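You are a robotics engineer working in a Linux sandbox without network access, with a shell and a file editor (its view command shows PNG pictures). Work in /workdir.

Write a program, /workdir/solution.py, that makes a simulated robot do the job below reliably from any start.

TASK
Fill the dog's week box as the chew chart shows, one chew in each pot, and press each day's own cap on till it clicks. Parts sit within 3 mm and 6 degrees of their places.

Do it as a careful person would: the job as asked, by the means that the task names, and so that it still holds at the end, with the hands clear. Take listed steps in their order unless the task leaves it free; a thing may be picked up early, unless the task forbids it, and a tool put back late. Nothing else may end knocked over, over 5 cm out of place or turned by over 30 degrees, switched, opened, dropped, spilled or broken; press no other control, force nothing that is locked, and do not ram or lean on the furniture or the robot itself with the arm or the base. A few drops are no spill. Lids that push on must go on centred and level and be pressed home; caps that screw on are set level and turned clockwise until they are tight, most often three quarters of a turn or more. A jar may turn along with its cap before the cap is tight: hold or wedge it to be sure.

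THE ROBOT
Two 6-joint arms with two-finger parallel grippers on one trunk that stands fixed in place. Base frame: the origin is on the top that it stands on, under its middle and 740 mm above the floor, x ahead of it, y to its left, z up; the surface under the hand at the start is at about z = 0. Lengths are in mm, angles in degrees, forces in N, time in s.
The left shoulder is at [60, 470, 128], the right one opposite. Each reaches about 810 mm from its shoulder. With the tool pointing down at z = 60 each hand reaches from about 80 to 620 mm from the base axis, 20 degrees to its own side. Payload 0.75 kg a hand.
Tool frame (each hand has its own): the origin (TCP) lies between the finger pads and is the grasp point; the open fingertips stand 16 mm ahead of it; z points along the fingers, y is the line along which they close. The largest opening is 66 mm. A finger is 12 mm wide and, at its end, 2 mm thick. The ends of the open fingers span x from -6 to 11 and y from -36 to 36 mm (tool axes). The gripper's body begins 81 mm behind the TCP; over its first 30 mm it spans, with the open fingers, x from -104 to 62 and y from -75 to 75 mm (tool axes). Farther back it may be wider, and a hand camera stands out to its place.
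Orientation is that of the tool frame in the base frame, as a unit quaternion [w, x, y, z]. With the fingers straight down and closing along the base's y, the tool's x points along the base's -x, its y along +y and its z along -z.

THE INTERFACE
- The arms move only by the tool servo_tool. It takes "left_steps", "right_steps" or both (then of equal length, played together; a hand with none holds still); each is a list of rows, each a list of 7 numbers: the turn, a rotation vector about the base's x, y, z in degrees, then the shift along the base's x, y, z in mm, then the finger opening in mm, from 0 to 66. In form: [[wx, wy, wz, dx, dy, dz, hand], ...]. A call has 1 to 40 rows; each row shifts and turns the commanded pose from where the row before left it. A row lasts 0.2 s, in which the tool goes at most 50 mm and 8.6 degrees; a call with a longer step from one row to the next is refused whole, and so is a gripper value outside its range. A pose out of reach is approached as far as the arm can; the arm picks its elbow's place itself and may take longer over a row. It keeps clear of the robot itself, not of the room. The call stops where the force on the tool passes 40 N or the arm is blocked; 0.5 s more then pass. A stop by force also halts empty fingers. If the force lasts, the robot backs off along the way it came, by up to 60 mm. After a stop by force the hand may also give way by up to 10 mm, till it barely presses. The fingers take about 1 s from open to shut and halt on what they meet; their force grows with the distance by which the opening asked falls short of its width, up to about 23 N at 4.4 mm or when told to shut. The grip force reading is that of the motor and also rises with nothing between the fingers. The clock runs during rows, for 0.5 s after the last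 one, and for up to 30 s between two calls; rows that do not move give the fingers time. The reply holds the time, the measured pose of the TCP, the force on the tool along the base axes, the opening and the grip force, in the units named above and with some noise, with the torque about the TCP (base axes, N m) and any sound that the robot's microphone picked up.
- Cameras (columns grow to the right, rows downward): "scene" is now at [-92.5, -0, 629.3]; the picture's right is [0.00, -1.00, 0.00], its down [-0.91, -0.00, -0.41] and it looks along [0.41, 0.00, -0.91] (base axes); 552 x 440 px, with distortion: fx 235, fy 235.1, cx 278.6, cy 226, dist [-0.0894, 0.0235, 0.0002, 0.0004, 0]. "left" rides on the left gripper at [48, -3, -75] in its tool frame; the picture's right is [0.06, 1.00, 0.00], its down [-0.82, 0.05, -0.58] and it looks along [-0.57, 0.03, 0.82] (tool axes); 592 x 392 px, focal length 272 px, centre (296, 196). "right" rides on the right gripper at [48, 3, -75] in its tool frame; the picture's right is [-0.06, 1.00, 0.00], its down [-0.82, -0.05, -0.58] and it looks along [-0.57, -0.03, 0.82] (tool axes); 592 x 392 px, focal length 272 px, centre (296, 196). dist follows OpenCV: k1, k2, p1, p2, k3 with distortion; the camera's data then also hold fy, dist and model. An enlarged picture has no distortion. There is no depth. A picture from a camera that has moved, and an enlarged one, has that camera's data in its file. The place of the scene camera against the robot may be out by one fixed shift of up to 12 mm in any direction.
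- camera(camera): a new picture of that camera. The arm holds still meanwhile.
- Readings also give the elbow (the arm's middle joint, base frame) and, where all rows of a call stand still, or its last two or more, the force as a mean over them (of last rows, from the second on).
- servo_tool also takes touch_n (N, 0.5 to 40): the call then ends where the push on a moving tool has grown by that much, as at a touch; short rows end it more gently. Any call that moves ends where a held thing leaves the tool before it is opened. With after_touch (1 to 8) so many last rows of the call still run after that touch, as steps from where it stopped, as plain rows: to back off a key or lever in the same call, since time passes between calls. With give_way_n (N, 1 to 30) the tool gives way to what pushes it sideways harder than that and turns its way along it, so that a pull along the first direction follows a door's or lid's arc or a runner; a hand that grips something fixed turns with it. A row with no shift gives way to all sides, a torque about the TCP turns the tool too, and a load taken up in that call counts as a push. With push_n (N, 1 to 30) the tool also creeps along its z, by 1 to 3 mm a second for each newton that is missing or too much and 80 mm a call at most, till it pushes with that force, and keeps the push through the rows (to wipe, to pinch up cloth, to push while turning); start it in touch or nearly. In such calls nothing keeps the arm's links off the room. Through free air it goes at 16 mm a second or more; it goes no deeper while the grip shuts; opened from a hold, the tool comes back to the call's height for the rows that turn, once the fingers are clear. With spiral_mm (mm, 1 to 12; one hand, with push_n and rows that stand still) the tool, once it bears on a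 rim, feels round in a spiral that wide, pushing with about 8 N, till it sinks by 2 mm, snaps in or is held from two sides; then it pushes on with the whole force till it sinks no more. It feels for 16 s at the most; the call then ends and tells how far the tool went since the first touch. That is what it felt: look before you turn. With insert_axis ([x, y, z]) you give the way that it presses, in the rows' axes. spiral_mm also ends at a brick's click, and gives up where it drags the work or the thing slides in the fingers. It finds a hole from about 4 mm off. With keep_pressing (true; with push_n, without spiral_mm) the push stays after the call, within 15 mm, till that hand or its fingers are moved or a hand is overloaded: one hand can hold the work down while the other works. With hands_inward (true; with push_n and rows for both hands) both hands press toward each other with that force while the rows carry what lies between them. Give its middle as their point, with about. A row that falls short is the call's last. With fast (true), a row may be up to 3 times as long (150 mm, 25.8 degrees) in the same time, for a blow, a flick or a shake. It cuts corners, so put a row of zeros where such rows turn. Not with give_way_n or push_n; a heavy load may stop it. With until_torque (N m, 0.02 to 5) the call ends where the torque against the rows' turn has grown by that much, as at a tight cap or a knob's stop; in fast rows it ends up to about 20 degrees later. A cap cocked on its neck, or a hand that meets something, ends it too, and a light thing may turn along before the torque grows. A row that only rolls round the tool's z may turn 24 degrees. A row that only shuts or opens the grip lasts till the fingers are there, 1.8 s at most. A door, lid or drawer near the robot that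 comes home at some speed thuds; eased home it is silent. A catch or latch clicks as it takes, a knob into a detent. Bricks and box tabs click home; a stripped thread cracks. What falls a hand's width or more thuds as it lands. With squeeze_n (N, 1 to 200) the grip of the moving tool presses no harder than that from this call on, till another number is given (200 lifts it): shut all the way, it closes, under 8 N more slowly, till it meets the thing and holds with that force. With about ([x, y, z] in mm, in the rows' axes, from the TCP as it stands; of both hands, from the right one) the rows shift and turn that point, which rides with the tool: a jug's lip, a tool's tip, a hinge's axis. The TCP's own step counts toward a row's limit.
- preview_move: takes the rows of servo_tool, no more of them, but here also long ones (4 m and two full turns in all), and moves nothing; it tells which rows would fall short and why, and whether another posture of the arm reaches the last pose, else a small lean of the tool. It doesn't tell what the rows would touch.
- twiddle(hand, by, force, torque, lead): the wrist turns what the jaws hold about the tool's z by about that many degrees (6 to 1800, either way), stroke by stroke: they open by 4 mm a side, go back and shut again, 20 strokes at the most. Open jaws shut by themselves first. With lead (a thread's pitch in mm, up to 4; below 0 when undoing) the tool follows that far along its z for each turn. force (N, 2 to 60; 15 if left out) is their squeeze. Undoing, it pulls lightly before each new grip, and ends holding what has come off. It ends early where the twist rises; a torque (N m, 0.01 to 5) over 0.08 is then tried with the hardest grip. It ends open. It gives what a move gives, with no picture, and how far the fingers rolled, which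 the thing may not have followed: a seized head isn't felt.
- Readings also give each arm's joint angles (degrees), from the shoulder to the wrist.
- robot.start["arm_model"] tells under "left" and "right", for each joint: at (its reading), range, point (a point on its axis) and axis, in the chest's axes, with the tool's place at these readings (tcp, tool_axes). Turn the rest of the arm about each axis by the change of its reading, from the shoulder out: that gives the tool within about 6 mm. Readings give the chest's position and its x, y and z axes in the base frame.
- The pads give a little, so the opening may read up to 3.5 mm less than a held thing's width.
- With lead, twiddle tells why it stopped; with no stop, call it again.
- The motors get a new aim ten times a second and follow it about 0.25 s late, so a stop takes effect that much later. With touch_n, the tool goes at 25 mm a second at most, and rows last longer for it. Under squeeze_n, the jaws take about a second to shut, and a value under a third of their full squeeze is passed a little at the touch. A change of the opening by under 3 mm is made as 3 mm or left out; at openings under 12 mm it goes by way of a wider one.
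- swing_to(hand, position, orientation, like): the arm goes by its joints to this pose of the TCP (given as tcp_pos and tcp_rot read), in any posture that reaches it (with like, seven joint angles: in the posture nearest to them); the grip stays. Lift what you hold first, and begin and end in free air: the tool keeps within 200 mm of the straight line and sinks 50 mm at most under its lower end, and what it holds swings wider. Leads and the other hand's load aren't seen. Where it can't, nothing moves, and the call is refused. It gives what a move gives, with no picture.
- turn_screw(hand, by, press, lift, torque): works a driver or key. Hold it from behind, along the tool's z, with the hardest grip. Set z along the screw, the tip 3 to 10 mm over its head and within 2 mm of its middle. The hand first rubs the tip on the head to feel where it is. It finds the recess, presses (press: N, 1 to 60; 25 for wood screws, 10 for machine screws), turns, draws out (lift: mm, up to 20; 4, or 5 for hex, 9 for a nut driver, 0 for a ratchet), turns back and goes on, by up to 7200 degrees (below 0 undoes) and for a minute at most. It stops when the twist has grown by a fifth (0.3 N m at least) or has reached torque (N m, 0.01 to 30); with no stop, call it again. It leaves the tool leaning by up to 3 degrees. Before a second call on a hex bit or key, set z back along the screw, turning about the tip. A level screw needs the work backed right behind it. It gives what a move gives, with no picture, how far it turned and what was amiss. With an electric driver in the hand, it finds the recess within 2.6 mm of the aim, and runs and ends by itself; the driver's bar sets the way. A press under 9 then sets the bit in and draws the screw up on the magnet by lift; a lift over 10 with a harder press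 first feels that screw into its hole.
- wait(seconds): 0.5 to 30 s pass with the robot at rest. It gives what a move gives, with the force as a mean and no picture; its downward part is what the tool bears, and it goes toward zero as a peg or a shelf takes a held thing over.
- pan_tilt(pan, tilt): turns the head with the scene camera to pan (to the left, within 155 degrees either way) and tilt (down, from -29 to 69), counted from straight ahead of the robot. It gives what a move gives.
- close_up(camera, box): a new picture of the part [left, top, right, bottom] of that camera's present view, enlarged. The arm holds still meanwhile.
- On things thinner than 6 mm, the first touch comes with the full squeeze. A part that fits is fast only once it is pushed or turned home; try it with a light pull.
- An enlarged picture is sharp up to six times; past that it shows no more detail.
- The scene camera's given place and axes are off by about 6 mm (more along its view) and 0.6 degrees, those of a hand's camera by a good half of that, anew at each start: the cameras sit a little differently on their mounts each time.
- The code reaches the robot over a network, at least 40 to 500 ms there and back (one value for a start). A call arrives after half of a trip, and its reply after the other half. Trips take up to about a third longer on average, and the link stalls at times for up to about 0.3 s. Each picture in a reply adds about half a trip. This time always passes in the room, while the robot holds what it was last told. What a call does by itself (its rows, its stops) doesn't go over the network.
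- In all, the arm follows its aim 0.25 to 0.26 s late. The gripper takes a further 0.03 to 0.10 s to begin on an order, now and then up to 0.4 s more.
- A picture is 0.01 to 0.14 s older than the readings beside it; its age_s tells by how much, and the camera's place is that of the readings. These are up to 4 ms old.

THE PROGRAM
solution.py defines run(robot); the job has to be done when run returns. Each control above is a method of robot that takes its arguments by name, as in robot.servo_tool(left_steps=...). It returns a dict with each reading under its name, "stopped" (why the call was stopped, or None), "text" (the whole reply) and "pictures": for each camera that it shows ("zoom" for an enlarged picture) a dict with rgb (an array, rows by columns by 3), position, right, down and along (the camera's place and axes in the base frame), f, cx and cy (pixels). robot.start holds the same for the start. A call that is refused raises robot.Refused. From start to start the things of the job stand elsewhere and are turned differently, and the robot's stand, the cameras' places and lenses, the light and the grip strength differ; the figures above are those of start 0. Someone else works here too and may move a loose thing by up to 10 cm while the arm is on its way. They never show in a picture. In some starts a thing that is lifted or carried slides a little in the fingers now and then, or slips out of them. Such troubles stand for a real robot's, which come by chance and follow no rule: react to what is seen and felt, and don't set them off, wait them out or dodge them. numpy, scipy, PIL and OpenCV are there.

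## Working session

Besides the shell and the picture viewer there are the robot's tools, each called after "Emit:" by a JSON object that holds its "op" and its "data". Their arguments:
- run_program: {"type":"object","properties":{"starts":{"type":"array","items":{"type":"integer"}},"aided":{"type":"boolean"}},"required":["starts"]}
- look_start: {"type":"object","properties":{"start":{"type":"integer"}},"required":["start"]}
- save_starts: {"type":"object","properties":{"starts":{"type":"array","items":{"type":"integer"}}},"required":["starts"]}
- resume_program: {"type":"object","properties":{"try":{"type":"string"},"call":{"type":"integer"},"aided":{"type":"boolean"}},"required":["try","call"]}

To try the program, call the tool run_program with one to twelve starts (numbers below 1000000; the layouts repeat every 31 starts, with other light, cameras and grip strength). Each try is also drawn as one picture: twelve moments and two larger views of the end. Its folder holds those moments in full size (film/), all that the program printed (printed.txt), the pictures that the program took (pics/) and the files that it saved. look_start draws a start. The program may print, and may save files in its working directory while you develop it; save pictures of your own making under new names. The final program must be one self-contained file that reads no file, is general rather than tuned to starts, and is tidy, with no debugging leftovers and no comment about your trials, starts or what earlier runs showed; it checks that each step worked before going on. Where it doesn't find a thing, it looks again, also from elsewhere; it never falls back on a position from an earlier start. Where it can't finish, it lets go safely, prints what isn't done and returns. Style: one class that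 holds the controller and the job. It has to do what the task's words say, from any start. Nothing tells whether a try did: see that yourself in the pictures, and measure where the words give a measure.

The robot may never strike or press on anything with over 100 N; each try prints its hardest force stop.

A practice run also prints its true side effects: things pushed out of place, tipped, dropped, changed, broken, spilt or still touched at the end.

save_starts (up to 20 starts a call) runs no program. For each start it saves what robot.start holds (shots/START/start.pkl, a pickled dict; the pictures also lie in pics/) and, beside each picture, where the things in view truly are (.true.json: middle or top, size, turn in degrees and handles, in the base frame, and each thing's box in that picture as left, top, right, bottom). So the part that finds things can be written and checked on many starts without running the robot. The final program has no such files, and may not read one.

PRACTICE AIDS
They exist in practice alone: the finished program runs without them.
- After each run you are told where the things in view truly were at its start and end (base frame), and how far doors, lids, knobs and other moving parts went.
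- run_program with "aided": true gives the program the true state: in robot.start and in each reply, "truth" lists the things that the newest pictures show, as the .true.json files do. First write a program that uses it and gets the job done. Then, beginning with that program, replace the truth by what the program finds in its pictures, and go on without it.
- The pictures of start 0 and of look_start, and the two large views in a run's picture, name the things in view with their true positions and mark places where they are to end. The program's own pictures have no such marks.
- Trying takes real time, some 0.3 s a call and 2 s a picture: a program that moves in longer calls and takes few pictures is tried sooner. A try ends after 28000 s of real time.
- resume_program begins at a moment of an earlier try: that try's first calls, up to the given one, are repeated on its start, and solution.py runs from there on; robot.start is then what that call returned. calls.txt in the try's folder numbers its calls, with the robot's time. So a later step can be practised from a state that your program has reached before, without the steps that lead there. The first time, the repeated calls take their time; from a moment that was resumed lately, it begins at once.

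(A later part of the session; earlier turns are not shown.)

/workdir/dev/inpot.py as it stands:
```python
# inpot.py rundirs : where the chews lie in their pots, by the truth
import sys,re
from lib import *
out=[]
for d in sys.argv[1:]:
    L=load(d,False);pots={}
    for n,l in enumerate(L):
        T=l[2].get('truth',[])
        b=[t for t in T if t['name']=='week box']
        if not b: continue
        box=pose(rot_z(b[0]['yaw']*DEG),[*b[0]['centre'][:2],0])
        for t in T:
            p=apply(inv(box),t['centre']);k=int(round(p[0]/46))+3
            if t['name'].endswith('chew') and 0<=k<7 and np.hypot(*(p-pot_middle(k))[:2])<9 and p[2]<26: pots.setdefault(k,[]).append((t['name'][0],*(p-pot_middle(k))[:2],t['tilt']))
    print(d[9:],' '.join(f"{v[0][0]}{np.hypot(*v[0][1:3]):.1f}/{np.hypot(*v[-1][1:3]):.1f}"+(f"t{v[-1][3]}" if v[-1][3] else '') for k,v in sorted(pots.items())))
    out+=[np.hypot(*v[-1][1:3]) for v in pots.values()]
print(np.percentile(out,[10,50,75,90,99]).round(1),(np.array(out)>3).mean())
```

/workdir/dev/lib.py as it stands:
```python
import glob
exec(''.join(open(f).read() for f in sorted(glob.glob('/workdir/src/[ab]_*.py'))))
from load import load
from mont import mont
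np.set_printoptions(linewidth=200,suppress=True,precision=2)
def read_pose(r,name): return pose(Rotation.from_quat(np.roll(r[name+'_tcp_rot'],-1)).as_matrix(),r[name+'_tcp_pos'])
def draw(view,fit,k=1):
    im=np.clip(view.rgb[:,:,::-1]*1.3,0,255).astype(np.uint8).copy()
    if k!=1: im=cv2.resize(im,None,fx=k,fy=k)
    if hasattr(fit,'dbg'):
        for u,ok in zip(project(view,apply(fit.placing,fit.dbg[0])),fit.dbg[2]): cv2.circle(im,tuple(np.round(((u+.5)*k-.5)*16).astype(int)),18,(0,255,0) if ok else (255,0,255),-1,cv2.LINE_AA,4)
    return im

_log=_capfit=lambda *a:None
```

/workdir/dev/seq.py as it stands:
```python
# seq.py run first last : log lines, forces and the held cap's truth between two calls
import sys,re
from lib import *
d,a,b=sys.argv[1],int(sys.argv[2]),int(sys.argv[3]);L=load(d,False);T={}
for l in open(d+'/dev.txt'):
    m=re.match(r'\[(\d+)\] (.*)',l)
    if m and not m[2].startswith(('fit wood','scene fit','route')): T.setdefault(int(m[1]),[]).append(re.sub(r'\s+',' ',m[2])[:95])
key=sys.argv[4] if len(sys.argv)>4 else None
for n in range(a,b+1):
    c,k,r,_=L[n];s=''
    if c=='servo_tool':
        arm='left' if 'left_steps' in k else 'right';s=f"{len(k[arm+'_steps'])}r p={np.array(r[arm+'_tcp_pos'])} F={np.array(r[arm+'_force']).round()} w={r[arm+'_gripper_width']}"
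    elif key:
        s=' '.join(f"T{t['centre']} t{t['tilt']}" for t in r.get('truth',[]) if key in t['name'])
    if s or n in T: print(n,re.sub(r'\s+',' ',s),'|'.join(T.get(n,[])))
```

Emit:
{"op": "run_program", "data": {"starts": [100,115,48,51,52,54,58,62,63,64,65,66], "aided": true}}

```text
start 100: the program ran to its end; ended at 1203 s after 706 calls; force stops 0; side effects: none; picture: runs/022_start100/film.png
truly, at the start (base frame, mm): week box middle [252.0, -60.0, 18.0], turned 80.0 degrees; flea chew middle [290.0, 297.0, 12.0], turned -95.0 degrees; joint chew middle [324.0, 266.0, 12.0], turned -70.0 degrees; skin chew middle [293.0, 352.0, 12.0], turned -45.0 degrees; joint chew middle [328.0, 322.0, 12.0], turned -20.0 degrees; joint chew middle [359.0, 241.0, 12.0], turned 5.0 degrees; skin chew middle [283.0, 242.0, 12.0], turned 30.0 degrees; joint chew middle [369.0, 340.0, 12.0], turned 55.0 degrees; sunday cap middle [412.0, -552.0, 8.0], turned -17.0 degrees; monday cap middle [435.0, -429.0, 8.0], turned -13.0 degrees; tuesday cap middle [115.0, -66.0, 8.0], turned -150.0 degrees; wednesday cap middle [285.0, -420.0, 8.0], turned 116.0 degrees; thursday cap middle [382.0, -195.0, 8.0], turned 149.0 degrees; friday cap middle [385.0, -89.0, 8.0], turned 161.0 degrees; saturday cap middle [79.0, -299.0, 8.0], turned 141.0 degrees; chew chart middle [536.0, -85.0, 133.0], turned -89.0 degrees
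truly, at the end (base frame, mm): week box middle [252.0, -59.0, 18.0], turned 80.0 degrees; sunday cap middle [215.0, -193.0, 36.0], turned 60.0 degrees; monday cap middle [223.0, -148.0, 36.0], turned 52.0 degrees; tuesday cap middle [232.0, -102.0, 36.0], turned -84.0 degrees; wednesday cap middle [240.0, -57.0, 36.0], turned 166.0 degrees; thursday cap middle [248.0, -12.0, 36.0], turned 124.0 degrees; friday cap middle [257.0, 33.0, 36.0], turned -132.0 degrees; saturday cap middle [265.0, 79.0, 36.0], turned -21.0 degrees; chew dish middle [326.0, 294.0, 6.0], turned -95.0 degrees
Trying again: the joint chew is not where it was.
The week box is filled and closed.

start 115: the program ran to its end; ended at 1190 s after 739 calls; force stops 0; side effects: none; picture: runs/022_start115/film.png
truly, at the start (base frame, mm): week box middle [300.0, 67.0, 18.0], turned -83.0 degrees; flea chew middle [224.0, 372.0, 12.0], turned -93.0 degrees; joint chew middle [259.0, 342.0, 12.0], turned -68.0 degrees; skin chew middle [225.0, 427.0, 12.0], turned -43.0 degrees; joint chew middle [261.0, 398.0, 12.0], turned -18.0 degrees; joint chew middle [294.0, 318.0, 12.0], turned 7.0 degrees; skin chew middle [218.0, 317.0, 12.0], turned 32.0 degrees; joint chew middle [301.0, 418.0, 12.0], turned 57.0 degrees; sunday cap middle [349.0, -215.0, 8.0], turned 81.0 degrees; monday cap middle [283.0, -324.0, 8.0], turned 5.0 degrees; tuesday cap middle [193.0, -424.0, 8.0], turned 160.0 degrees; wednesday cap middle [158.0, -225.0, 8.0], turned -38.0 degrees; thursday cap middle [266.0, -173.0, 8.0], turned -9.0 degrees; friday cap middle [77.0, -43.0, 8.0], turned 4.0 degrees; saturday cap middle [172.0, 1.0, 8.0], turned -157.0 degrees; chew chart middle [542.0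, -15.0, 133.0], turned -77.0 degrees
truly, at the end (base frame, mm): week box middle [300.0, 67.0, 18.0], turned -83.0 degrees; sunday cap middle [295.0, 206.0, 36.0], turned 134.0 degrees; monday cap middle [301.0, 160.0, 36.0], turned 74.0 degrees; tuesday cap middle [306.0, 114.0, 36.0], turned -133.0 degrees; wednesday cap middle [312.0, 69.0, 36.0], turned 26.0 degrees; thursday cap middle [317.0, 23.0, 36.0], turned 8.0 degrees; friday cap middle [323.0, -23.0, 36.0], turned 86.0 degrees; saturday cap middle [328.0, -68.0, 36.0], turned -165.0 degrees; chew dish middle [259.0, 370.0, 6.0], turned -93.0 degrees
Trying again: the wednesday cap is not where it was.
The week box is filled and closed.

start 48: the program ran to its end; ended at 1189 s after 693 calls; force stops 0; side effects: none; picture: runs/022_start48/film.png
truly, at the start (base frame, mm): week box middle [321.0, -88.0, 18.0], turned 96.0 degrees; flea chew middle [161.0, 230.0, 12.0], turned -94.0 degrees; joint chew middle [195.0, 199.0, 12.0], turned -69.0 degrees; skin chew middle [163.0, 285.0, 12.0], turned -44.0 degrees; joint chew middle [199.0, 255.0, 12.0], turned -19.0 degrees; joint chew middle [231.0, 174.0, 12.0], turned 6.0 degrees; skin chew middle [154.0, 175.0, 12.0], turned 31.0 degrees; joint chew middle [239.0, 274.0, 12.0], turned 56.0 degrees; sunday cap middle [362.0, -354.0, 8.0], turned 0.0 degrees; monday cap middle [440.0, -346.0, 8.0], turned -83.0 degrees; tuesday cap middle [88.0, -305.0, 8.0], turned -164.0 degrees; wednesday cap middle [275.0, -543.0, 8.0], turned 168.0 degrees; thursday cap middle [215.0, -58.0, 8.0], turned -20.0 degrees; friday cap middle [196.0, -373.0, 8.0], turned 118.0 degrees; saturday cap middle [185.0, -156.0, 8.0], turned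 -106.0 degrees; chew dish middle [197.0, 227.0, 6.0], turned -94.0 degrees
truly, at the end (base frame, mm): week box middle [320.0, -89.0, 18.0], turned 95.0 degrees; joint chew middle [308.0, -90.0, 22.0], turned -18.0 degrees; skin chew middle [299.0, 2.0, 22.0], turned -57.0 degrees; joint chew middle [296.0, 47.0, 22.0], turned -32.0 degrees; joint chew middle [317.0, -181.0, 22.0], turned -47.0 degrees; skin chew middle [313.0, -136.0, 22.0], turned 7.0 degrees; joint chew middle [304.0, -45.0, 22.0], turned -2.0 degrees; sunday cap middle [321.0, -227.0, 36.0], turned 35.0 degrees; monday cap middle [317.0, -181.0, 36.0], turned -2.0 degrees; tuesday cap middle [312.0, -136.0, 36.0], turned -174.0 degrees; wednesday cap middle [308.0, -90.0, 36.0], turned -108.0 degrees; thursday cap middle [303.0, -44.0, 36.0], turned -16.0 degrees; friday cap middle [299.0, 2.0, 36.0], turned 153.0 degrees; saturday cap middle [295.0, 48.0, 36.0], turned -101.0 degrees; chew dish middle [197.0, 227.0, 6.0], turned -94.0 degrees
The week box is filled and closed.

start 51: the program ran to its end; ended at 1445 s after 712 calls; force stops 0; side effects: none; picture: runs/022_start51/film.png
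truly, at the start (base frame, mm): week box middle [254.0, -36.0, 18.0], turned 159.0 degrees; flea chew middle [154.0, 264.0, 12.0], turned -63.0 degrees; joint chew middle [199.0, 256.0, 12.0], turned -38.0 degrees; skin chew middle [127.0, 312.0, 12.0], turned -13.0 degrees; joint chew middle [173.0, 306.0, 12.0], turned 12.0 degrees; joint chew middle [242.0, 253.0, 12.0], turned 37.0 degrees; skin chew middle [177.0, 214.0, 12.0], turned 62.0 degrees; joint chew middle [198.0, 343.0, 12.0], turned 87.0 degrees; sunday cap middle [270.0, -475.0, 8.0], turned -134.0 degrees; monday cap middle [414.0, -202.0, 8.0], turned 7.0 degrees; tuesday cap middle [122.0, -277.0, 8.0], turned -40.0 degrees; wednesday cap middle [307.0, -573.0, 8.0], turned 34.0 degrees; thursday cap middle [225.0, -377.0, 8.0], turned -42.0 degrees; friday cap middle [364.0, -310.0, 8.0], turned -73.0 degrees; saturday cap middle [504.0, -442.0, 8.0], turned 130.0 degrees; chew chart middle [588.0, 39.0, 133.0], turned -94.0 degrees
truly, at the end (base frame, mm): week box middle [253.0, -36.0, 18.0], turned 159.0 degrees; flea chew middle [377.0, -97.0, 22.0], turned 175.0 degrees; sunday cap middle [378.0, -97.0, 36.0], turned -125.0 degrees; monday cap middle [335.0, -80.0, 36.0], turned -74.0 degrees; tuesday cap middle [292.0, -64.0, 36.0], turned -106.0 degrees; wednesday cap middle [249.0, -48.0, 36.0], turned 57.0 degrees; thursday cap middle [206.0, -31.0, 36.0], turned 57.0 degrees; friday cap middle [163.0, -15.0, 36.0], turned 25.0 degrees; saturday cap middle [120.0, 1.0, 36.0], turned 138.0 degrees; chew dish middle [186.0, 281.0, 6.0], turned -63.0 degrees
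Trying again: the week box is not where it was.
The week box is filled and closed.

start 52: the program ran to its end; ended at 1324 s after 731 calls; force stops 0; side effects: none; picture: runs/022_start52/film.png
truly, at the start (base frame, mm): week box middle [337.0, -78.0, 18.0], turned 97.0 degrees; flea chew middle [286.0, 263.0, 12.0], turned -64.0 degrees; joint chew middle [331.0, 254.0, 12.0], turned -39.0 degrees; skin chew middle [260.0, 311.0, 12.0], turned -14.0 degrees; joint chew middle [306.0, 304.0, 12.0], turned 11.0 degrees; joint chew middle [374.0, 250.0, 12.0], turned 36.0 degrees; skin chew middle [308.0, 212.0, 12.0], turned 61.0 degrees; joint chew middle [331.0, 341.0, 12.0], turned 86.0 degrees; sunday cap middle [392.0, -329.0, 8.0], turned 52.0 degrees; monday cap middle [498.0, -408.0, 8.0], turned 56.0 degrees; tuesday cap middle [133.0, -15.0, 8.0], turned 130.0 degrees; wednesday cap middle [276.0, -380.0, 8.0], turned 38.0 degrees; thursday cap middle [216.0, -81.0, 8.0], turned -54.0 degrees; friday cap middle [191.0, -366.0, 8.0], turned 174.0 degrees; saturday cap middle [294.0, -542.0, 8.0], turned 91.0 degrees; chew chart middle [560.0, -1.0, 133.0], turned -85.0 degrees
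truly, at the end (base frame, mm): week box middle [336.0, -78.0, 18.0], turned 97.0 degrees; joint chew middle [306.0, 57.0, 22.0], turned -75.0 degrees; skin chew middle [331.0, -125.0, 22.0], turned -53.0 degrees; joint chew middle [319.0, -34.0, 22.0], turned -14.0 degrees; joint chew middle [324.0, -79.0, 22.0], turned -30.0 degrees; skin chew middle [313.0, 13.0, 22.0], turned 53.0 degrees; joint chew middle [339.0, -171.0, 22.0], turned -14.0 degrees; sunday cap middle [341.0, -216.0, 36.0], turned 89.0 degrees; monday cap middle [336.0, -171.0, 36.0], turned 123.0 degrees; tuesday cap middle [330.0, -125.0, 36.0], turned 167.0 degrees; wednesday cap middle [324.0, -79.0, 36.0], turned 90.0 degrees; thursday cap middle [318.0, -34.0, 36.0], turned -61.0 degrees; friday cap middle [312.0, 12.0, 36.0], turned -163.0 degrees; saturday cap middle [306.0, 58.0, 36.0], turned 174.0 degrees; chew dish middle [318.0, 279.0, 6.0], turned -64.0 degrees
Trying again: the flea chew is not where it was.
The week box is filled and closed.

start 54: the program ran to its end; ended at 1135 s after 686 calls; force stops 0; side effects: none; picture: runs/022_start54/film.png
truly, at the start (base frame, mm): week box middle [325.0, -38.0, 18.0], turned -93.0 degrees; flea chew middle [230.0, 279.0, 12.0], turned -85.0 degrees; joint chew middle [270.0, 254.0, 12.0], turned -60.0 degrees; skin chew middle [223.0, 334.0, 12.0], turned -35.0 degrees; joint chew middle [264.0, 310.0, 12.0], turned -10.0 degrees; joint chew middle [308.0, 236.0, 12.0], turned 15.0 degrees; skin chew middle [233.0, 224.0, 12.0], turned 40.0 degrees; joint chew middle [300.0, 335.0, 12.0], turned 65.0 degrees; sunday cap middle [150.0, -69.0, 8.0], turned 49.0 degrees; monday cap middle [452.0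, -247.0, 8.0], turned -18.0 degrees; tuesday cap middle [178.0, -185.0, 8.0], turned 36.0 degrees; wednesday cap middle [395.0, -474.0, 8.0], turned -165.0 degrees; thursday cap middle [291.0, -265.0, 8.0], turned 63.0 degrees; friday cap middle [130.0, -317.0, 8.0], turned 162.0 degrees; saturday cap middle [454.0, -356.0, 8.0], turned 165.0 degrees; chew dish middle [266.0, 282.0, 6.0], turned -85.0 degrees
truly, at the end (base frame, mm): week box middle [325.0, -38.0, 18.0], turned -93.0 degrees; sunday cap middle [344.0, 99.0, 36.0], turned 46.0 degrees; monday cap middle [342.0, 53.0, 36.0], turned -5.0 degrees; tuesday cap middle [339.0, 7.0, 36.0], turned 32.0 degrees; wednesday cap middle [337.0, -39.0, 36.0], turned -107.0 degrees; thursday cap middle [335.0, -85.0, 36.0], turned 91.0 degrees; friday cap middle [333.0, -131.0, 36.0], turned 175.0 degrees; saturday cap middle [331.0, -177.0, 36.0], turned -151.0 degrees; chew dish middle [266.0, 282.0, 6.0], turned -85.0 degrees
The week box is filled and closed.

start 58: the program ran to its end; ended at 1220 s after 726 calls; force stops 0; side effects: none; picture: runs/022_start58/film.png
truly, at the start (base frame, mm): week box middle [321.0, -81.0, 18.0], turned -84.0 degrees; flea chew middle [179.0, 264.0, 12.0], turned -124.0 degrees; joint chew middle [194.0, 220.0, 12.0], turned -99.0 degrees; skin chew middle [208.0, 310.0, 12.0], turned -74.0 degrees; joint chew middle [225.0, 267.0, 12.0], turned -49.0 degrees; joint chew middle [213.0, 181.0, 12.0], turned -24.0 degrees; skin chew middle [147.0, 219.0, 12.0], turned 1.0 degrees; joint chew middle [269.0, 263.0, 12.0], turned 26.0 degrees; sunday cap middle [272.0, -333.0, 8.0], turned 173.0 degrees; monday cap middle [172.0, -119.0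, 8.0], turned 141.0 degrees; tuesday cap middle [170.0, -312.0, 8.0], turned 82.0 degrees; wednesday cap middle [488.0, -344.0, 8.0], turned -58.0 degrees; thursday cap middle [443.0, -258.0, 8.0], turned -49.0 degrees; friday cap middle [82.0, -150.0, 8.0], turned -126.0 degrees; saturday cap middle [447.0, -512.0, 8.0], turned 165.0 degrees; chew dish middle [209.0, 244.0, 6.0], turned -124.0 degrees
truly, at the end (base frame, mm): week box middle [320.0, -81.0, 18.0], turned -84.0 degrees; flea chew middle [318.0, 57.0, 22.0], turned -113.0 degrees; joint chew middle [332.0, -78.0, 22.0], turned -61.0 degrees; skin chew middle [342.0, -171.0, 22.0], turned -114.0 degrees; joint chew middle [322.0, 11.0, 22.0], turned -90.0 degrees; joint chew middle [349.0, -219.0, 22.0], turned -76.0 degrees; skin chew middle [327.0, -34.0, 22.0], turned -8.0 degrees; joint chew middle [337.0, -125.0, 22.0], turned -47.0 degrees; sunday cap middle [317.0, 58.0, 36.0], turned -155.0 degrees; monday cap middle [322.0, 12.0, 36.0], turned 148.0 degrees; tuesday cap middle [327.0, -34.0, 36.0], turned 89.0 degrees; wednesday cap middle [332.0, -79.0, 36.0], turned -7.0 degrees; thursday cap middle [337.0, -125.0, 36.0], turned -14.0 degrees; friday cap middle [343.0, -171.0, 36.0], turned -121.0 degrees; saturday cap middle [348.0, -217.0, 36.0], turned -115.0 degrees; chew dish middle [209.0, 244.0, 6.0], turned -124.0 degrees
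The week box is filled and closed.

start 62: the program ran to its end; ended at 1159 s after 661 calls; force stops 0; side effects: none; picture: runs/022_start62/film.png
truly, at the start (base frame, mm): week box middle [163.0, -16.0, 18.0], turned -87.0 degrees; flea chew middle [300.0, 313.0, 12.0], turned -120.0 degrees; joint chew middle [318.0, 270.0, 12.0], turned -95.0 degrees; skin chew middle [326.0, 361.0, 12.0], turned -70.0 degrees; joint chew middle [345.0, 319.0, 12.0], turned -45.0 degrees; joint chew middle [340.0, 233.0, 12.0], turned -20.0 degrees; skin chew middle [271.0, 266.0, 12.0], turned 5.0 degrees; joint chew middle [390.0, 319.0, 12.0], turned 30.0 degrees; sunday cap middle [477.0, -459.0, 8.0], turned -14.0 degrees; monday cap middle [301.0, -234.0, 8.0], turned 150.0 degrees; tuesday cap middle [378.0, -472.0, 8.0], turned 163.0 degrees; wednesday cap middle [426.0, -227.0, 8.0], turned -75.0 degrees; thursday cap middle [271.0, -73.0, 8.0], turned 32.0 degrees; friday cap middle [154.0, -282.0, 8.0], turned -75.0 degrees; saturday cap middle [341.0, -341.0, 8.0], turned -69.0 degrees; chew dish middle [331.0, 295.0, 6.0], turned -120.0 degrees
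truly, at the end (base frame, mm): week box middle [164.0, -17.0, 18.0], turned -86.0 degrees; flea chew middle [167.0, 122.0, 22.0], turned -116.0 degrees; joint chew middle [169.0, 75.0, 22.0], turned -122.0 degrees; skin chew middle [172.0, 30.0, 22.0], turned -131.0 degrees; joint chew middle [175.0, -16.0, 22.0], turned -87.0 degrees; skin chew middle [181.0, -108.0, 22.0], turned -70.0 degrees; joint chew middle [176.0, -62.0, 22.0], turned -27.0 degrees; sunday cap middle [167.0, 122.0, 36.0], turned 95.0 degrees; monday cap middle [170.0, 76.0, 36.0], turned -177.0 degrees; tuesday cap middle [173.0, 30.0, 36.0], turned -119.0 degrees; wednesday cap middle [176.0, -16.0, 36.0], turned -87.0 degrees; thursday cap middle [179.0, -62.0, 36.0], turned 65.0 degrees; friday cap middle [181.0, -108.0, 36.0], turned -56.0 degrees; saturday cap middle [184.0, -154.0, 36.0], turned -20.0 degrees; chew dish middle [331.0, 295.0, 6.0], turned -120.0 degrees
The week box is filled and closed.

start 63: the program ran to its end; ended at 1185 s after 663 calls; force stops 0; side effects: none; picture: runs/022_start63/film.png
truly, at the start (base frame, mm): week box middle [301.0, -7.0, 18.0], turned -93.0 degrees; flea chew middle [89.0, 237.0, 12.0], turned -107.0 degrees; joint chew middle [116.0, 200.0, 12.0], turned -82.0 degrees; skin chew middle [103.0, 291.0, 12.0], turned -57.0 degrees; joint chew middle [131.0, 254.0, 12.0], turned -32.0 degrees; joint chew middle [145.0, 168.0, 12.0], turned -7.0 degrees; skin chew middle [71.0, 185.0, 12.0], turned 18.0 degrees; joint chew middle [175.0, 264.0, 12.0], turned 43.0 degrees; sunday cap middle [98.0, -340.0, 8.0], turned -133.0 degrees; monday cap middle [95.0, -137.0, 8.0], turned 105.0 degrees; tuesday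 cap middle [105.0, 44.0, 8.0], turned 155.0 degrees; wednesday cap middle [340.0, -311.0, 8.0], turned -152.0 degrees; thursday cap middle [199.0, -98.0, 8.0], turned 116.0 degrees; friday cap middle [74.0, -249.0, 8.0], turned 59.0 degrees; saturday cap middle [410.0, -430.0, 8.0], turned -110.0 degrees; chew chart middle [475.0, 81.0, 133.0], turned -90.0 degrees
truly, at the end (base frame, mm): week box middle [300.0, -7.0, 18.0], turned -93.0 degrees; sunday cap middle [319.0, 131.0, 36.0], turned -167.0 degrees; monday cap middle [316.0, 85.0, 36.0], turned 117.0 degrees; tuesday cap middle [314.0, 39.0, 36.0], turned 63.0 degrees; wednesday cap middle [312.0, -7.0, 36.0], turned -99.0 degrees; thursday cap middle [310.0, -53.0, 36.0], turned 158.0 degrees; friday cap middle [308.0, -99.0, 36.0], turned 58.0 degrees; saturday cap middle [306.0, -145.0, 36.0], turned -24.0 degrees; chew dish middle [123.0, 227.0, 6.0], turned -107.0 degrees
The week box is filled and closed.

start 64: the program ran to its end; ended at 1249 s after 704 calls; force stops 0; side effects: none; picture: runs/022_start64/film.png
truly, at the start (base frame, mm): week box middle [272.0, -44.0, 18.0], turned -69.0 degrees; flea chew middle [261.0, 308.0, 12.0], turned -122.0 degrees; joint chew middle [278.0, 265.0, 12.0], turned -97.0 degrees; skin chew middle [289.0, 356.0, 12.0], turned -72.0 degrees; joint chew middle [307.0, 313.0, 12.0], turned -47.0 degrees; joint chew middle [298.0, 227.0, 12.0], turned -22.0 degrees; skin chew middle [231.0, 262.0, 12.0], turned 3.0 degrees; joint chew middle [351.0, 311.0, 12.0], turned 28.0 degrees; sunday cap middle [188.0, -522.0, 8.0], turned -9.0 degrees; monday cap middle [350.0, -326.0, 8.0], turned 171.0 degrees; tuesday cap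 middle [228.0, -296.0, 8.0], turned -18.0 degrees; wednesday cap middle [466.0, -437.0, 8.0], turned -175.0 degrees; thursday cap middle [354.0, -430.0, 8.0], turned -96.0 degrees; friday cap middle [424.0, -132.0, 8.0], turned 69.0 degrees; saturday cap middle [87.0, -340.0, 8.0], turned 68.0 degrees; chew chart middle [595.0, -83.0, 133.0], turned -96.0 degrees
truly, at the end (base frame, mm): week box middle [209.0, 12.0, 18.0], turned -69.0 degrees; sunday cap middle [170.0, 145.0, 36.0], turned 12.0 degrees; monday cap middle [186.0, 102.0, 36.0], turned -123.0 degrees; tuesday cap middle [203.0, 59.0, 36.0], turned 34.0 degrees; wednesday cap middle [220.0, 16.0, 36.0], turned -92.0 degrees; thursday cap middle [237.0, -26.0, 36.0], turned -16.0 degrees; friday cap middle [254.0, -69.0, 36.0], turned 75.0 degrees; saturday cap middle [271.0, -112.0, 36.0], turned 74.0 degrees; chew dish middle [292.0, 289.0, 6.0], turned -122.0 degrees
Trying again: the week box is not where it was.
The week box is filled and closed.

start 65: the program ran to its end; ended at 1104 s after 689 calls; force stops 0; side effects: none; picture: runs/022_start65/film.png
truly, at the start (base frame, mm): week box middle [299.0, 76.0, 18.0], turned -89.0 degrees; flea chew middle [228.0, 442.0, 12.0], turned -79.0 degrees; joint chew middle [270.0, 422.0, 12.0], turned -54.0 degrees; skin chew middle [216.0, 496.0, 12.0], turned -29.0 degrees; joint chew middle [258.0, 476.0, 12.0], turned -4.0 degrees; joint chew middle [310.0, 407.0, 12.0], turned 21.0 degrees; skin chew middle [237.0, 388.0, 12.0], turned 46.0 degrees; joint chew middle [293.0, 505.0, 12.0], turned 71.0 degrees; sunday cap middle [316.0, -238.0, 8.0], turned -49.0 degrees; monday cap middle [263.0, -339.0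, 8.0], turned 10.0 degrees; tuesday cap middle [425.0, 31.0, 8.0], turned -161.0 degrees; wednesday cap middle [585.0, -221.0, 8.0], turned 160.0 degrees; thursday cap middle [142.0, -111.0, 8.0], turned -22.0 degrees; friday cap middle [489.0, -135.0, 8.0], turned 77.0 degrees; saturday cap middle [154.0, 23.0, 8.0], turned 68.0 degrees; chew dish middle [264.0, 449.0, 6.0], turned -79.0 degrees
truly, at the end (base frame, mm): week box middle [299.0, 77.0, 18.0], turned -89.0 degrees; sunday cap middle [309.0, 215.0, 36.0], turned -10.0 degrees; monday cap middle [310.0, 169.0, 36.0], turned 72.0 degrees; tuesday cap middle [310.0, 123.0, 36.0], turned -158.0 degrees; wednesday cap middle [311.0, 77.0, 36.0], turned -154.0 degrees; thursday cap middle [311.0, 31.0, 36.0], turned -21.0 degrees; friday cap middle [312.0, -15.0, 36.0], turned 93.0 degrees; saturday cap middle [312.0, -61.0, 36.0], turned 55.0 degrees; chew dish middle [264.0, 449.0, 6.0], turned -79.0 degrees; filter tray middle [395.0, -955.0, 12.0], turned 0.0 degrees
The week box is filled and closed.

start 66: the program ran to its end; ended at 1195 s after 696 calls; force stops 0; side effects: none; picture: runs/022_start66/film.png
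truly, at the start (base frame, mm): week box middle [337.0, -49.0, 18.0], turned -89.0 degrees; flea chew middle [202.0, 271.0, 12.0], turned -58.0 degrees; joint chew middle [248.0, 266.0, 12.0], turned -33.0 degrees; skin chew middle [171.0, 317.0, 12.0], turned -8.0 degrees; joint chew middle [218.0, 314.0, 12.0], turned 17.0 degrees; joint chew middle [291.0, 267.0, 12.0], turned 42.0 degrees; skin chew middle [229.0, 223.0, 12.0], turned 67.0 degrees; joint chew middle [240.0, 353.0, 12.0], turned 92.0 degrees; sunday cap middle [439.0, -101.0, 8.0], turned -46.0 degrees; monday cap middle [212.0, -114.0, 8.0], turned 29.0 degrees; tuesday cap middle [212.0, -446.0, 8.0], turned -23.0 degrees; wednesday cap middle [586.0, -386.0, 8.0], turned -37.0 degrees; thursday cap middle [44.0, -187.0, 8.0], turned 124.0 degrees; friday cap middle [200.0, -216.0, 8.0], turned 152.0 degrees; saturday cap middle [215.0, -37.0, 8.0], turned -78.0 degrees; chew chart middle [593.0, -86.0, 133.0], turned -93.0 degrees
truly, at the end (base frame, mm): week box middle [337.0, -49.0, 18.0], turned -89.0 degrees; sunday cap middle [347.0, 89.0, 36.0], turned 1.0 degrees; monday cap middle [348.0, 43.0, 36.0], turned 75.0 degrees; tuesday cap middle [348.0, -3.0, 36.0], turned -98.0 degrees; wednesday cap middle [349.0, -49.0, 36.0], turned 112.0 degrees; thursday cap middle [349.0, -95.0, 36.0], turned 110.0 degrees; friday cap middle [349.0, -141.0, 36.0], turned 152.0 degrees; saturday cap middle [350.0, -187.0, 36.0], turned -93.0 degrees; chew dish middle [233.0, 290.0, 6.0], turned -58.0 degrees
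The week box is filled and closed.
```

```bash
cd /workdir && python3 dev/check.py runs/022* && python3 dev/stats.py runs/022* 2>&1 | tail -13; python3 dev/inpot.py runs/022*; python3 dev/rel.py runs/022* | sed -n '1,6p;23,25p'
```

```text
start100 fjsjjsj caps {(36.0, 0)} {'snap': 7} box [] ['[227] joint chew is not wher']
start115 fjsjjsj caps {(36.0, 0)} {'snap': 7} box [] ['[464] wednesday cap is not w']
start48 fjsjjsj caps {(36.0, 0)} {'snap': 7} box [] []
start51 fjsjjsj caps {(36.0, 0)} {'snap': 7} box [] ['[158] week box is not where ']
start52 fjsjjsj caps {(36.0, 0)} {'snap': 7} box [] ['[17] flea chew is not where ']
start54 fjsjjsj caps {(36.0, 0)} {'snap': 7} box [] []
start58 fjsjjsj caps {(36.0, 0)} {'snap': 7} box [] []
start62 fjsjjsj caps {(36.0, 0)} {'snap': 7} box [] []
start63 fjsjjsj caps {(36.0, 0)} {'snap': 7} box [] []
start64 fjsjjsj caps {(36.0, 0)} {'snap': 7} box ['43:86'] ['[53] week box is not where i']
start65 fjsjjsj caps {(36.0, 0)} {'snap': 7} box [] []
start66 fjsjjsj caps {(36.0, 0)} {'snap': 7} box [] []
{('-', '-'): 477, ('f', 'f'): 98, ('j', 'j'): 356, ('s', 's'): 176}
at grip 197 -2.3 -1.4 -0.8 0.2 1.3 2.0 2.7 | -2.2 -1.7 -1.3 -0.2 0.8 1.7 2.8 | -1.2 -0.8 -0.2 0.6 1.2 2.0 2.7
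at release 84 -1.8 -0.9 -0.5 0.1 0.8 1.1 1.8 | -0.8 -0.6 -0.5 0.1 0.6 0.9 1.3 | 26.0 26.7 28.2 29.8 30.9 31.8 33.7
engaged 84 -1.0 -0.9 -0.7 0.2 0.6 0.8 0.9 | -1.0 -0.8 -0.6 -0.1 0.5 0.9 1.2 | 30.0 30.2 30.8 31.5 32.5 33.9 35.2 | 0.2 0.3 0.6 1.2 2.1 3.2 3.6
fit cap 185 0.00 0.66 0.77 0.85 0.97 0.99 1.00
fit flea 145 0.00 0.00 0.83 0.99 1.00 1.00 1.00
fit join 559 0.00 0.41 0.68 0.93 1.00 1.00 1.00
fit skin 312 0.30 0.62 0.80 0.96 1.00 1.00 1.00
fit wood 1520 0.05 0.73 0.80 0.90 0.96 0.99 1.00
scene fit grey 212 0.57 0.60 0.61 0.68 0.72 0.73 0.73
scene fit wood 214 0.05 0.64 0.69 0.81 0.90 0.94 0.94
seat 84 -0.6 -0.5 -0.3 0.1 0.5 0.8 0.9 | -0.8 -0.8 -0.6 -0.1 0.4 0.5 0.6 | -0.8 -0.4 -0.1 0.4 0.7 1.0 1.2 | 0.0 0.1 0.2 0.6 1.1 1.6 2.1
snap place 84 -2.4 -1.4 -1.0 0.0 1.2 2.3 3.5 | -1.6 -1.5 -1.1 0.3 1.3 1.7 1.8 | 43.8 44.4 44.6 45.4 46.2 46.6 47.4
start100 f2.1/1.3 j0.9/1.9 s0.1/1.1 j0.2/0.1 j0.7/0.7 s0.5/0.6 j0.2/0.2
start115 f2.1/0.7 j1.2/1.2 s3.1/3.4 j0.4/1.3 j0.7/0.7 s0.6/0.6 j1.4/0.4
start48 f2.2/0.5 j1.4/0.7 s0.6/0.3 j0.8/0.7 j1.1/1.1 s0.7/1.8 j1.7/0.9
start51 f0.8/1.3 j0.5/1.5 s2.7/2.2 j1.1/1.1 j3.1/2.9 s1.0/2.0 j2.2/2.2
start52 f1.7/0.9 j2.0/3.0 s0.4/0.6 j0.7/0.9 j0.9/0.3 s1.2/1.2 j1.9/2.1
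start54 f1.9/1.9 j1.3/1.3 s0.7/0.7 j1.9/1.9 j1.2/1.2 s0.7/0.7 j2.0/2.0
start58 f0.5/1.3 j0.8/0.8 s1.0/0.6 j0.9/2.0 j0.6/1.1 s0.3/1.2 j3.9/3.9
start62 f1.4/1.5 j1.6/0.6 s0.7/0.3 j0.8/0.3 j2.6/2.5 s1.2/0.7 j1.4/1.4
start63 f0.5/0.5 j1.3/1.3 s1.7/1.7 j0.7/0.7 j2.6/1.9 s0.8/0.7 j1.6/1.6
start64 f0.9/0.9 j2.8/2.8 s0.1/0.1 j0.9/1.1 j2.3/1.0 s0.9/1.0 j0.3/1.3
start65 f0.2/1.5 j2.3/1.8 s1.9/1.3 j1.2/2.6 j2.4/3.2 s1.8/2.0 j0.4/0.4
start66 f2.1/2.4 j1.3/0.4 s1.0/0.5 j0.9/0.9 j0.2/0.2 s0.8/0.2 j4.2/4.2
[0.3 1.1 1.8 2.5 3.9] 0.05952380952380952
02266 j d6 lean  -2 tilt  1 est -0.1  0.5 z29.0 | before -0.5  0.5 | after -4.1  0.9 | w 17.1 22.1 | tcp -0.0 0.1 -0.1
02258 j d6 lean   1 tilt  1 est -0.3  0.4 z29.3 | before  0.2 -0.2 | after  0.4 -3.8 | w 17.1 22.1 | tcp -0.1 0.0 0.0
02251 j d4 lean   0 tilt  1 est  1.3 -0.5 z28.9 | before  1.8 -0.7 | after  2.3 -2.0 | w 17.1 22.1 | tcp 0.0 1.1 0.1
022115 s d2 lean  -0 tilt  1 est  0.3 -0.5 z32.2 | before  0.8  1.1 | after  2.2 -2.2 | w 16.1 21.0 | tcp 0.1 -0.1 0.1
02264 j d1 lean   0 tilt  1 est -1.9  0.8 z29.6 | before -0.2 -0.5 | after -1.8 -2.2 | w 16.9 21.8 | tcp 0.4 -0.3 0.1
02251 s d2 lean  21 tilt  1 est  0.5  0.9 z29.6 | before -1.6  1.4 | after -2.5  1.1 | w 16.1 21.1 | tcp -0.4 -1.1 -0.1
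f 12 est [0.22 0.14] [0.55 0.2 ] before [0.18 1.11] [1.13 0.81] after [0.37 0.55] [0.98 1.02] after-est [0.15 0.42] [0.71 1.07] tilt [1. 2. 2.]
j 48 est [0.12 0.11] [0.62 0.38] before [0.28 0.13] [0.8 1.1] after [ 0.31 -0.28] [1.15 1.15] after-est [ 0.19 -0.39] [0.88 1.19] tilt [1. 2. 3.]
s 24 est [0.06 0.08] [0.47 0.42] before [0.04 0.29] [0.63 0.95] after [0.06 0.12] [1.05 0.69] after-est [-0.01  0.03] [0.98 0.66] tilt [1. 2. 2.]
```

```bash
cd /workdir/dev && python3 seq.py ../runs/022_start64 38 66 "week" | cut -c1-210; grep -n -B8 -A8 TROUBLE ../runs/022_start51/dev.txt | cut -c1-180; cd ..; cat dev/fm.py; python3 dev/fm.py 022_start51:158:0 022_start51:158:1 022_start51:158:2 2>&1 | tail -1
```

```text
38 T[272.0, -44.0, 18.0] t0 
39 T[272.0, -44.0, 18.0] t0 
40 T[272.0, -44.0, 18.0] t0 SURVEY box [275.04 -46.97] -69.38 pots ------- filled [] capped [] loose sun(188,-525) mon(351,|plan 6 joint chew 0.06 right [141.87 -1.04 13. 1.31 0. ] [ 334.21 -172.15 42. 1.15 0. 
41 25r p=[143.2 4.8 126.5] F=[ 1. -4. -1.] w=36.0 
42 T[272.0, -44.0, 18.0] t0 sighted right [-0.13 -0.25 -0.18 0.05 0.42 -2.54] [ 4.96 -0.54]
43 10r p=[136.4 4.7 79.5] F=[-1. -2. -2.] w=36.0 
44 T[208.0, 13.0, 18.0] t0 fit joint 1.0
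45 10r p=[138. 3.6 54.2] F=[0. 2. 0.] w=36.0 
46 T[208.0, 13.0, 18.0] t0 fit joint 0.94
47 9r p=[140.4 4.2 36.7] F=[-1. -5. -3.] w=36.0 line_up [ 0.4 -0.29]
48 8r p=[140.5 3.4 29.4] F=[-0. 0. -0.] w=36.0 
49 7r p=[141.6 3.4 27.9] F=[-1. -6. -2.] w=36.0 at grip [1.63 0.76 0.47]
50 2r p=[141.5 4.1 28.3] F=[ 0. -1. 0.] w=17.2 
51 11r p=[141.5 3.3 82.5] F=[-0. 1. -2.] w=17.2 
52 20r p=[ 332.5 -168.1 82.4] F=[-2. -2. -2.] w=17.2 
53 T[208.0, 13.0, 18.0] t0 fit joint 1.0|TROUBLE the week box is not where it was
54 2r p=[ 332.7 -168. 82.6] F=[ 1. 0. -1.] w=17.2 
55 T[208.0, 13.0, 18.0] t0 fit joint 1.0
56 15r p=[ 178.3 -116.3 82.9] F=[-2. -4. -3.] w=17.2 
57 T[208.0, 13.0, 18.0] t0 fit joint 0.97
58 11r p=[ 179.5 -111.9 39.4] F=[ 0. 1. -2.] w=17.2 
59 9r p=[ 178.8 -114.8 27.8] F=[ 1. 4. -1.] w=17.2 
60 2r p=[ 178.8 -114.8 27.8] F=[ 1. 3. -1.] w=31.2 
61 13r p=[ 180.8 -108.5 55.8] F=[3. 4. 0.] w=31.2 
62 2r p=[ 180.9 -108.7 55.7] F=[1. 2. 0.] w=36.3 
63 11r p=[ 179.5 -109.5 97.5] F=[0. 2. 1.] w=36.3 
64 23r p=[ 271.2 -589.8 198.4] F=[ 0. 1. -4.] w=62.2 
65 T[208.0, 13.0, 18.0] t0 
66 T[208.0, 13.0, 18.0] t0 
137-[154] fit wood 0.94
138-[154] line_up [-0.04  0.39]
139-[156] fit skin 1.0
140-[156] fit wood 0.63
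141-[156] line_up [-0.33  0.82]
142-[158] fit skin 1.0
143-[158] fit wood 0.44
144-[158] fit wood 0.44
145:[158] TROUBLE the week box is not where it was
146-[161] fit skin 0.95
147-[161] route 17 cost 3.8 least 0.5
148-[163] fit skin 1.0
149-[170] route 15 cost 1.7 least 0.1
150-[177] scene fit wood 0.87
151-[177] scene fit grey 0.61
152-[177] SURVEY box [263.68 -30.34] 159.17 pots ---jjs- filled [3, 4, 5] capped [] loose sun(276,-465) mon(421,-194) tue(130,-269) wed(312,-560) thu(231,-368) fri(371,-301) sat(50
153-[177] plan 2 skin chew 1.62 right [298.78  76.75  13.     1.05   0.35] [302.65 -57.26  42.     1.21   0.35] True
# fm.py run:call[:k] ... : whole k-th fit overlays (last fit at or before the call)
import sys,glob,cv2
sys.path.insert(0,'dev');from mont import mont
ims=[]
for a in sys.argv[1:]:
    r,n,*k=a.split(':');F=sorted(glob.glob(f'runs/{r}/fit_*.jpg'));m=max(int(f.split('fit_')[1][:4]) for f in F if int(f.split('fit_')[1][:4])<=int(n))
    im=cv2.imread([f for f in F if f'fit_{m:04d}_' in f][int(k[0]) if k else -1]);cv2.putText(im,r[9:],(4,40),0,.6,(0,255,255),2);ims.append(im)
cv2.imwrite('dev/m.png',mont(ims,min(4,len(ims)),460))
```

```bash
cd /workdir && python3 dev/fm.py 022_start51:154:1 022_start51:156:1 022_start51:158:1 && cd dev && python3 seq.py ../runs/022_start51 153 160 "skin" | cut -c1-200
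```

```text
153 7r p=[296.4 -58.7 63.2] F=[-0. 0. 0.] w=16.2 
154 T[293.0, -67.0, 53.0] t2 T[165.0, -14.0, 22.0] t0 fit skin 1.0|line_up [-0.04 0.39]
155 9r p=[295.7 -56.5 46.7] F=[ 2. -4. 0.] w=16.2 
156 T[293.0, -65.0, 37.0] t3 T[165.0, -14.0, 22.0] t0 fit skin 1.0|line_up [-0.33 0.82]
157 7r p=[296.1 -56. 46.6] F=[-0. -1. -2.] w=16.2 
158 T[293.0, -64.0, 37.0] t3 T[165.0, -14.0, 22.0] t0 fit skin 1.0|TROUBLE the week box is not where it was
159 2r p=[296.2 -55.9 46.8] F=[ 0. -1. -1.] w=16.2 
160 11r p=[297.6 -59.2 69.2] F=[ 7. -13. 0.] w=16.2 
```

View /workdir/dev/m.png

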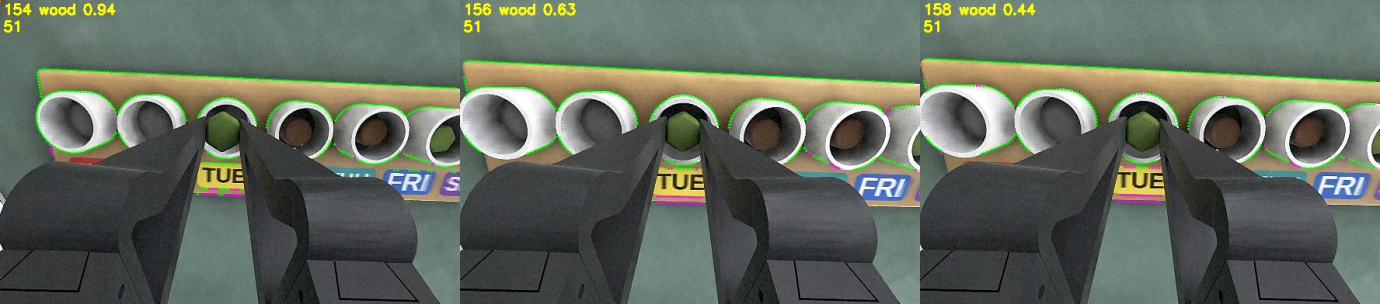

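```bash
cd /workdir && python3 - <<'EOF'
import cv2,glob,numpy as np
ims=[cv2.imread(sorted(glob.glob(f'runs/022_start51/fit_{n:04d}_*.jpg'))[1]) for n in (154,158)]
cv2.imwrite('dev/m.png',np.vstack([cv2.resize(im[100:290,200:592],None,fx=2.6,fy=2.6,interpolation=cv2.INTER_CUBIC) for im in ims]))
EOF
```

```text
(no output)
```

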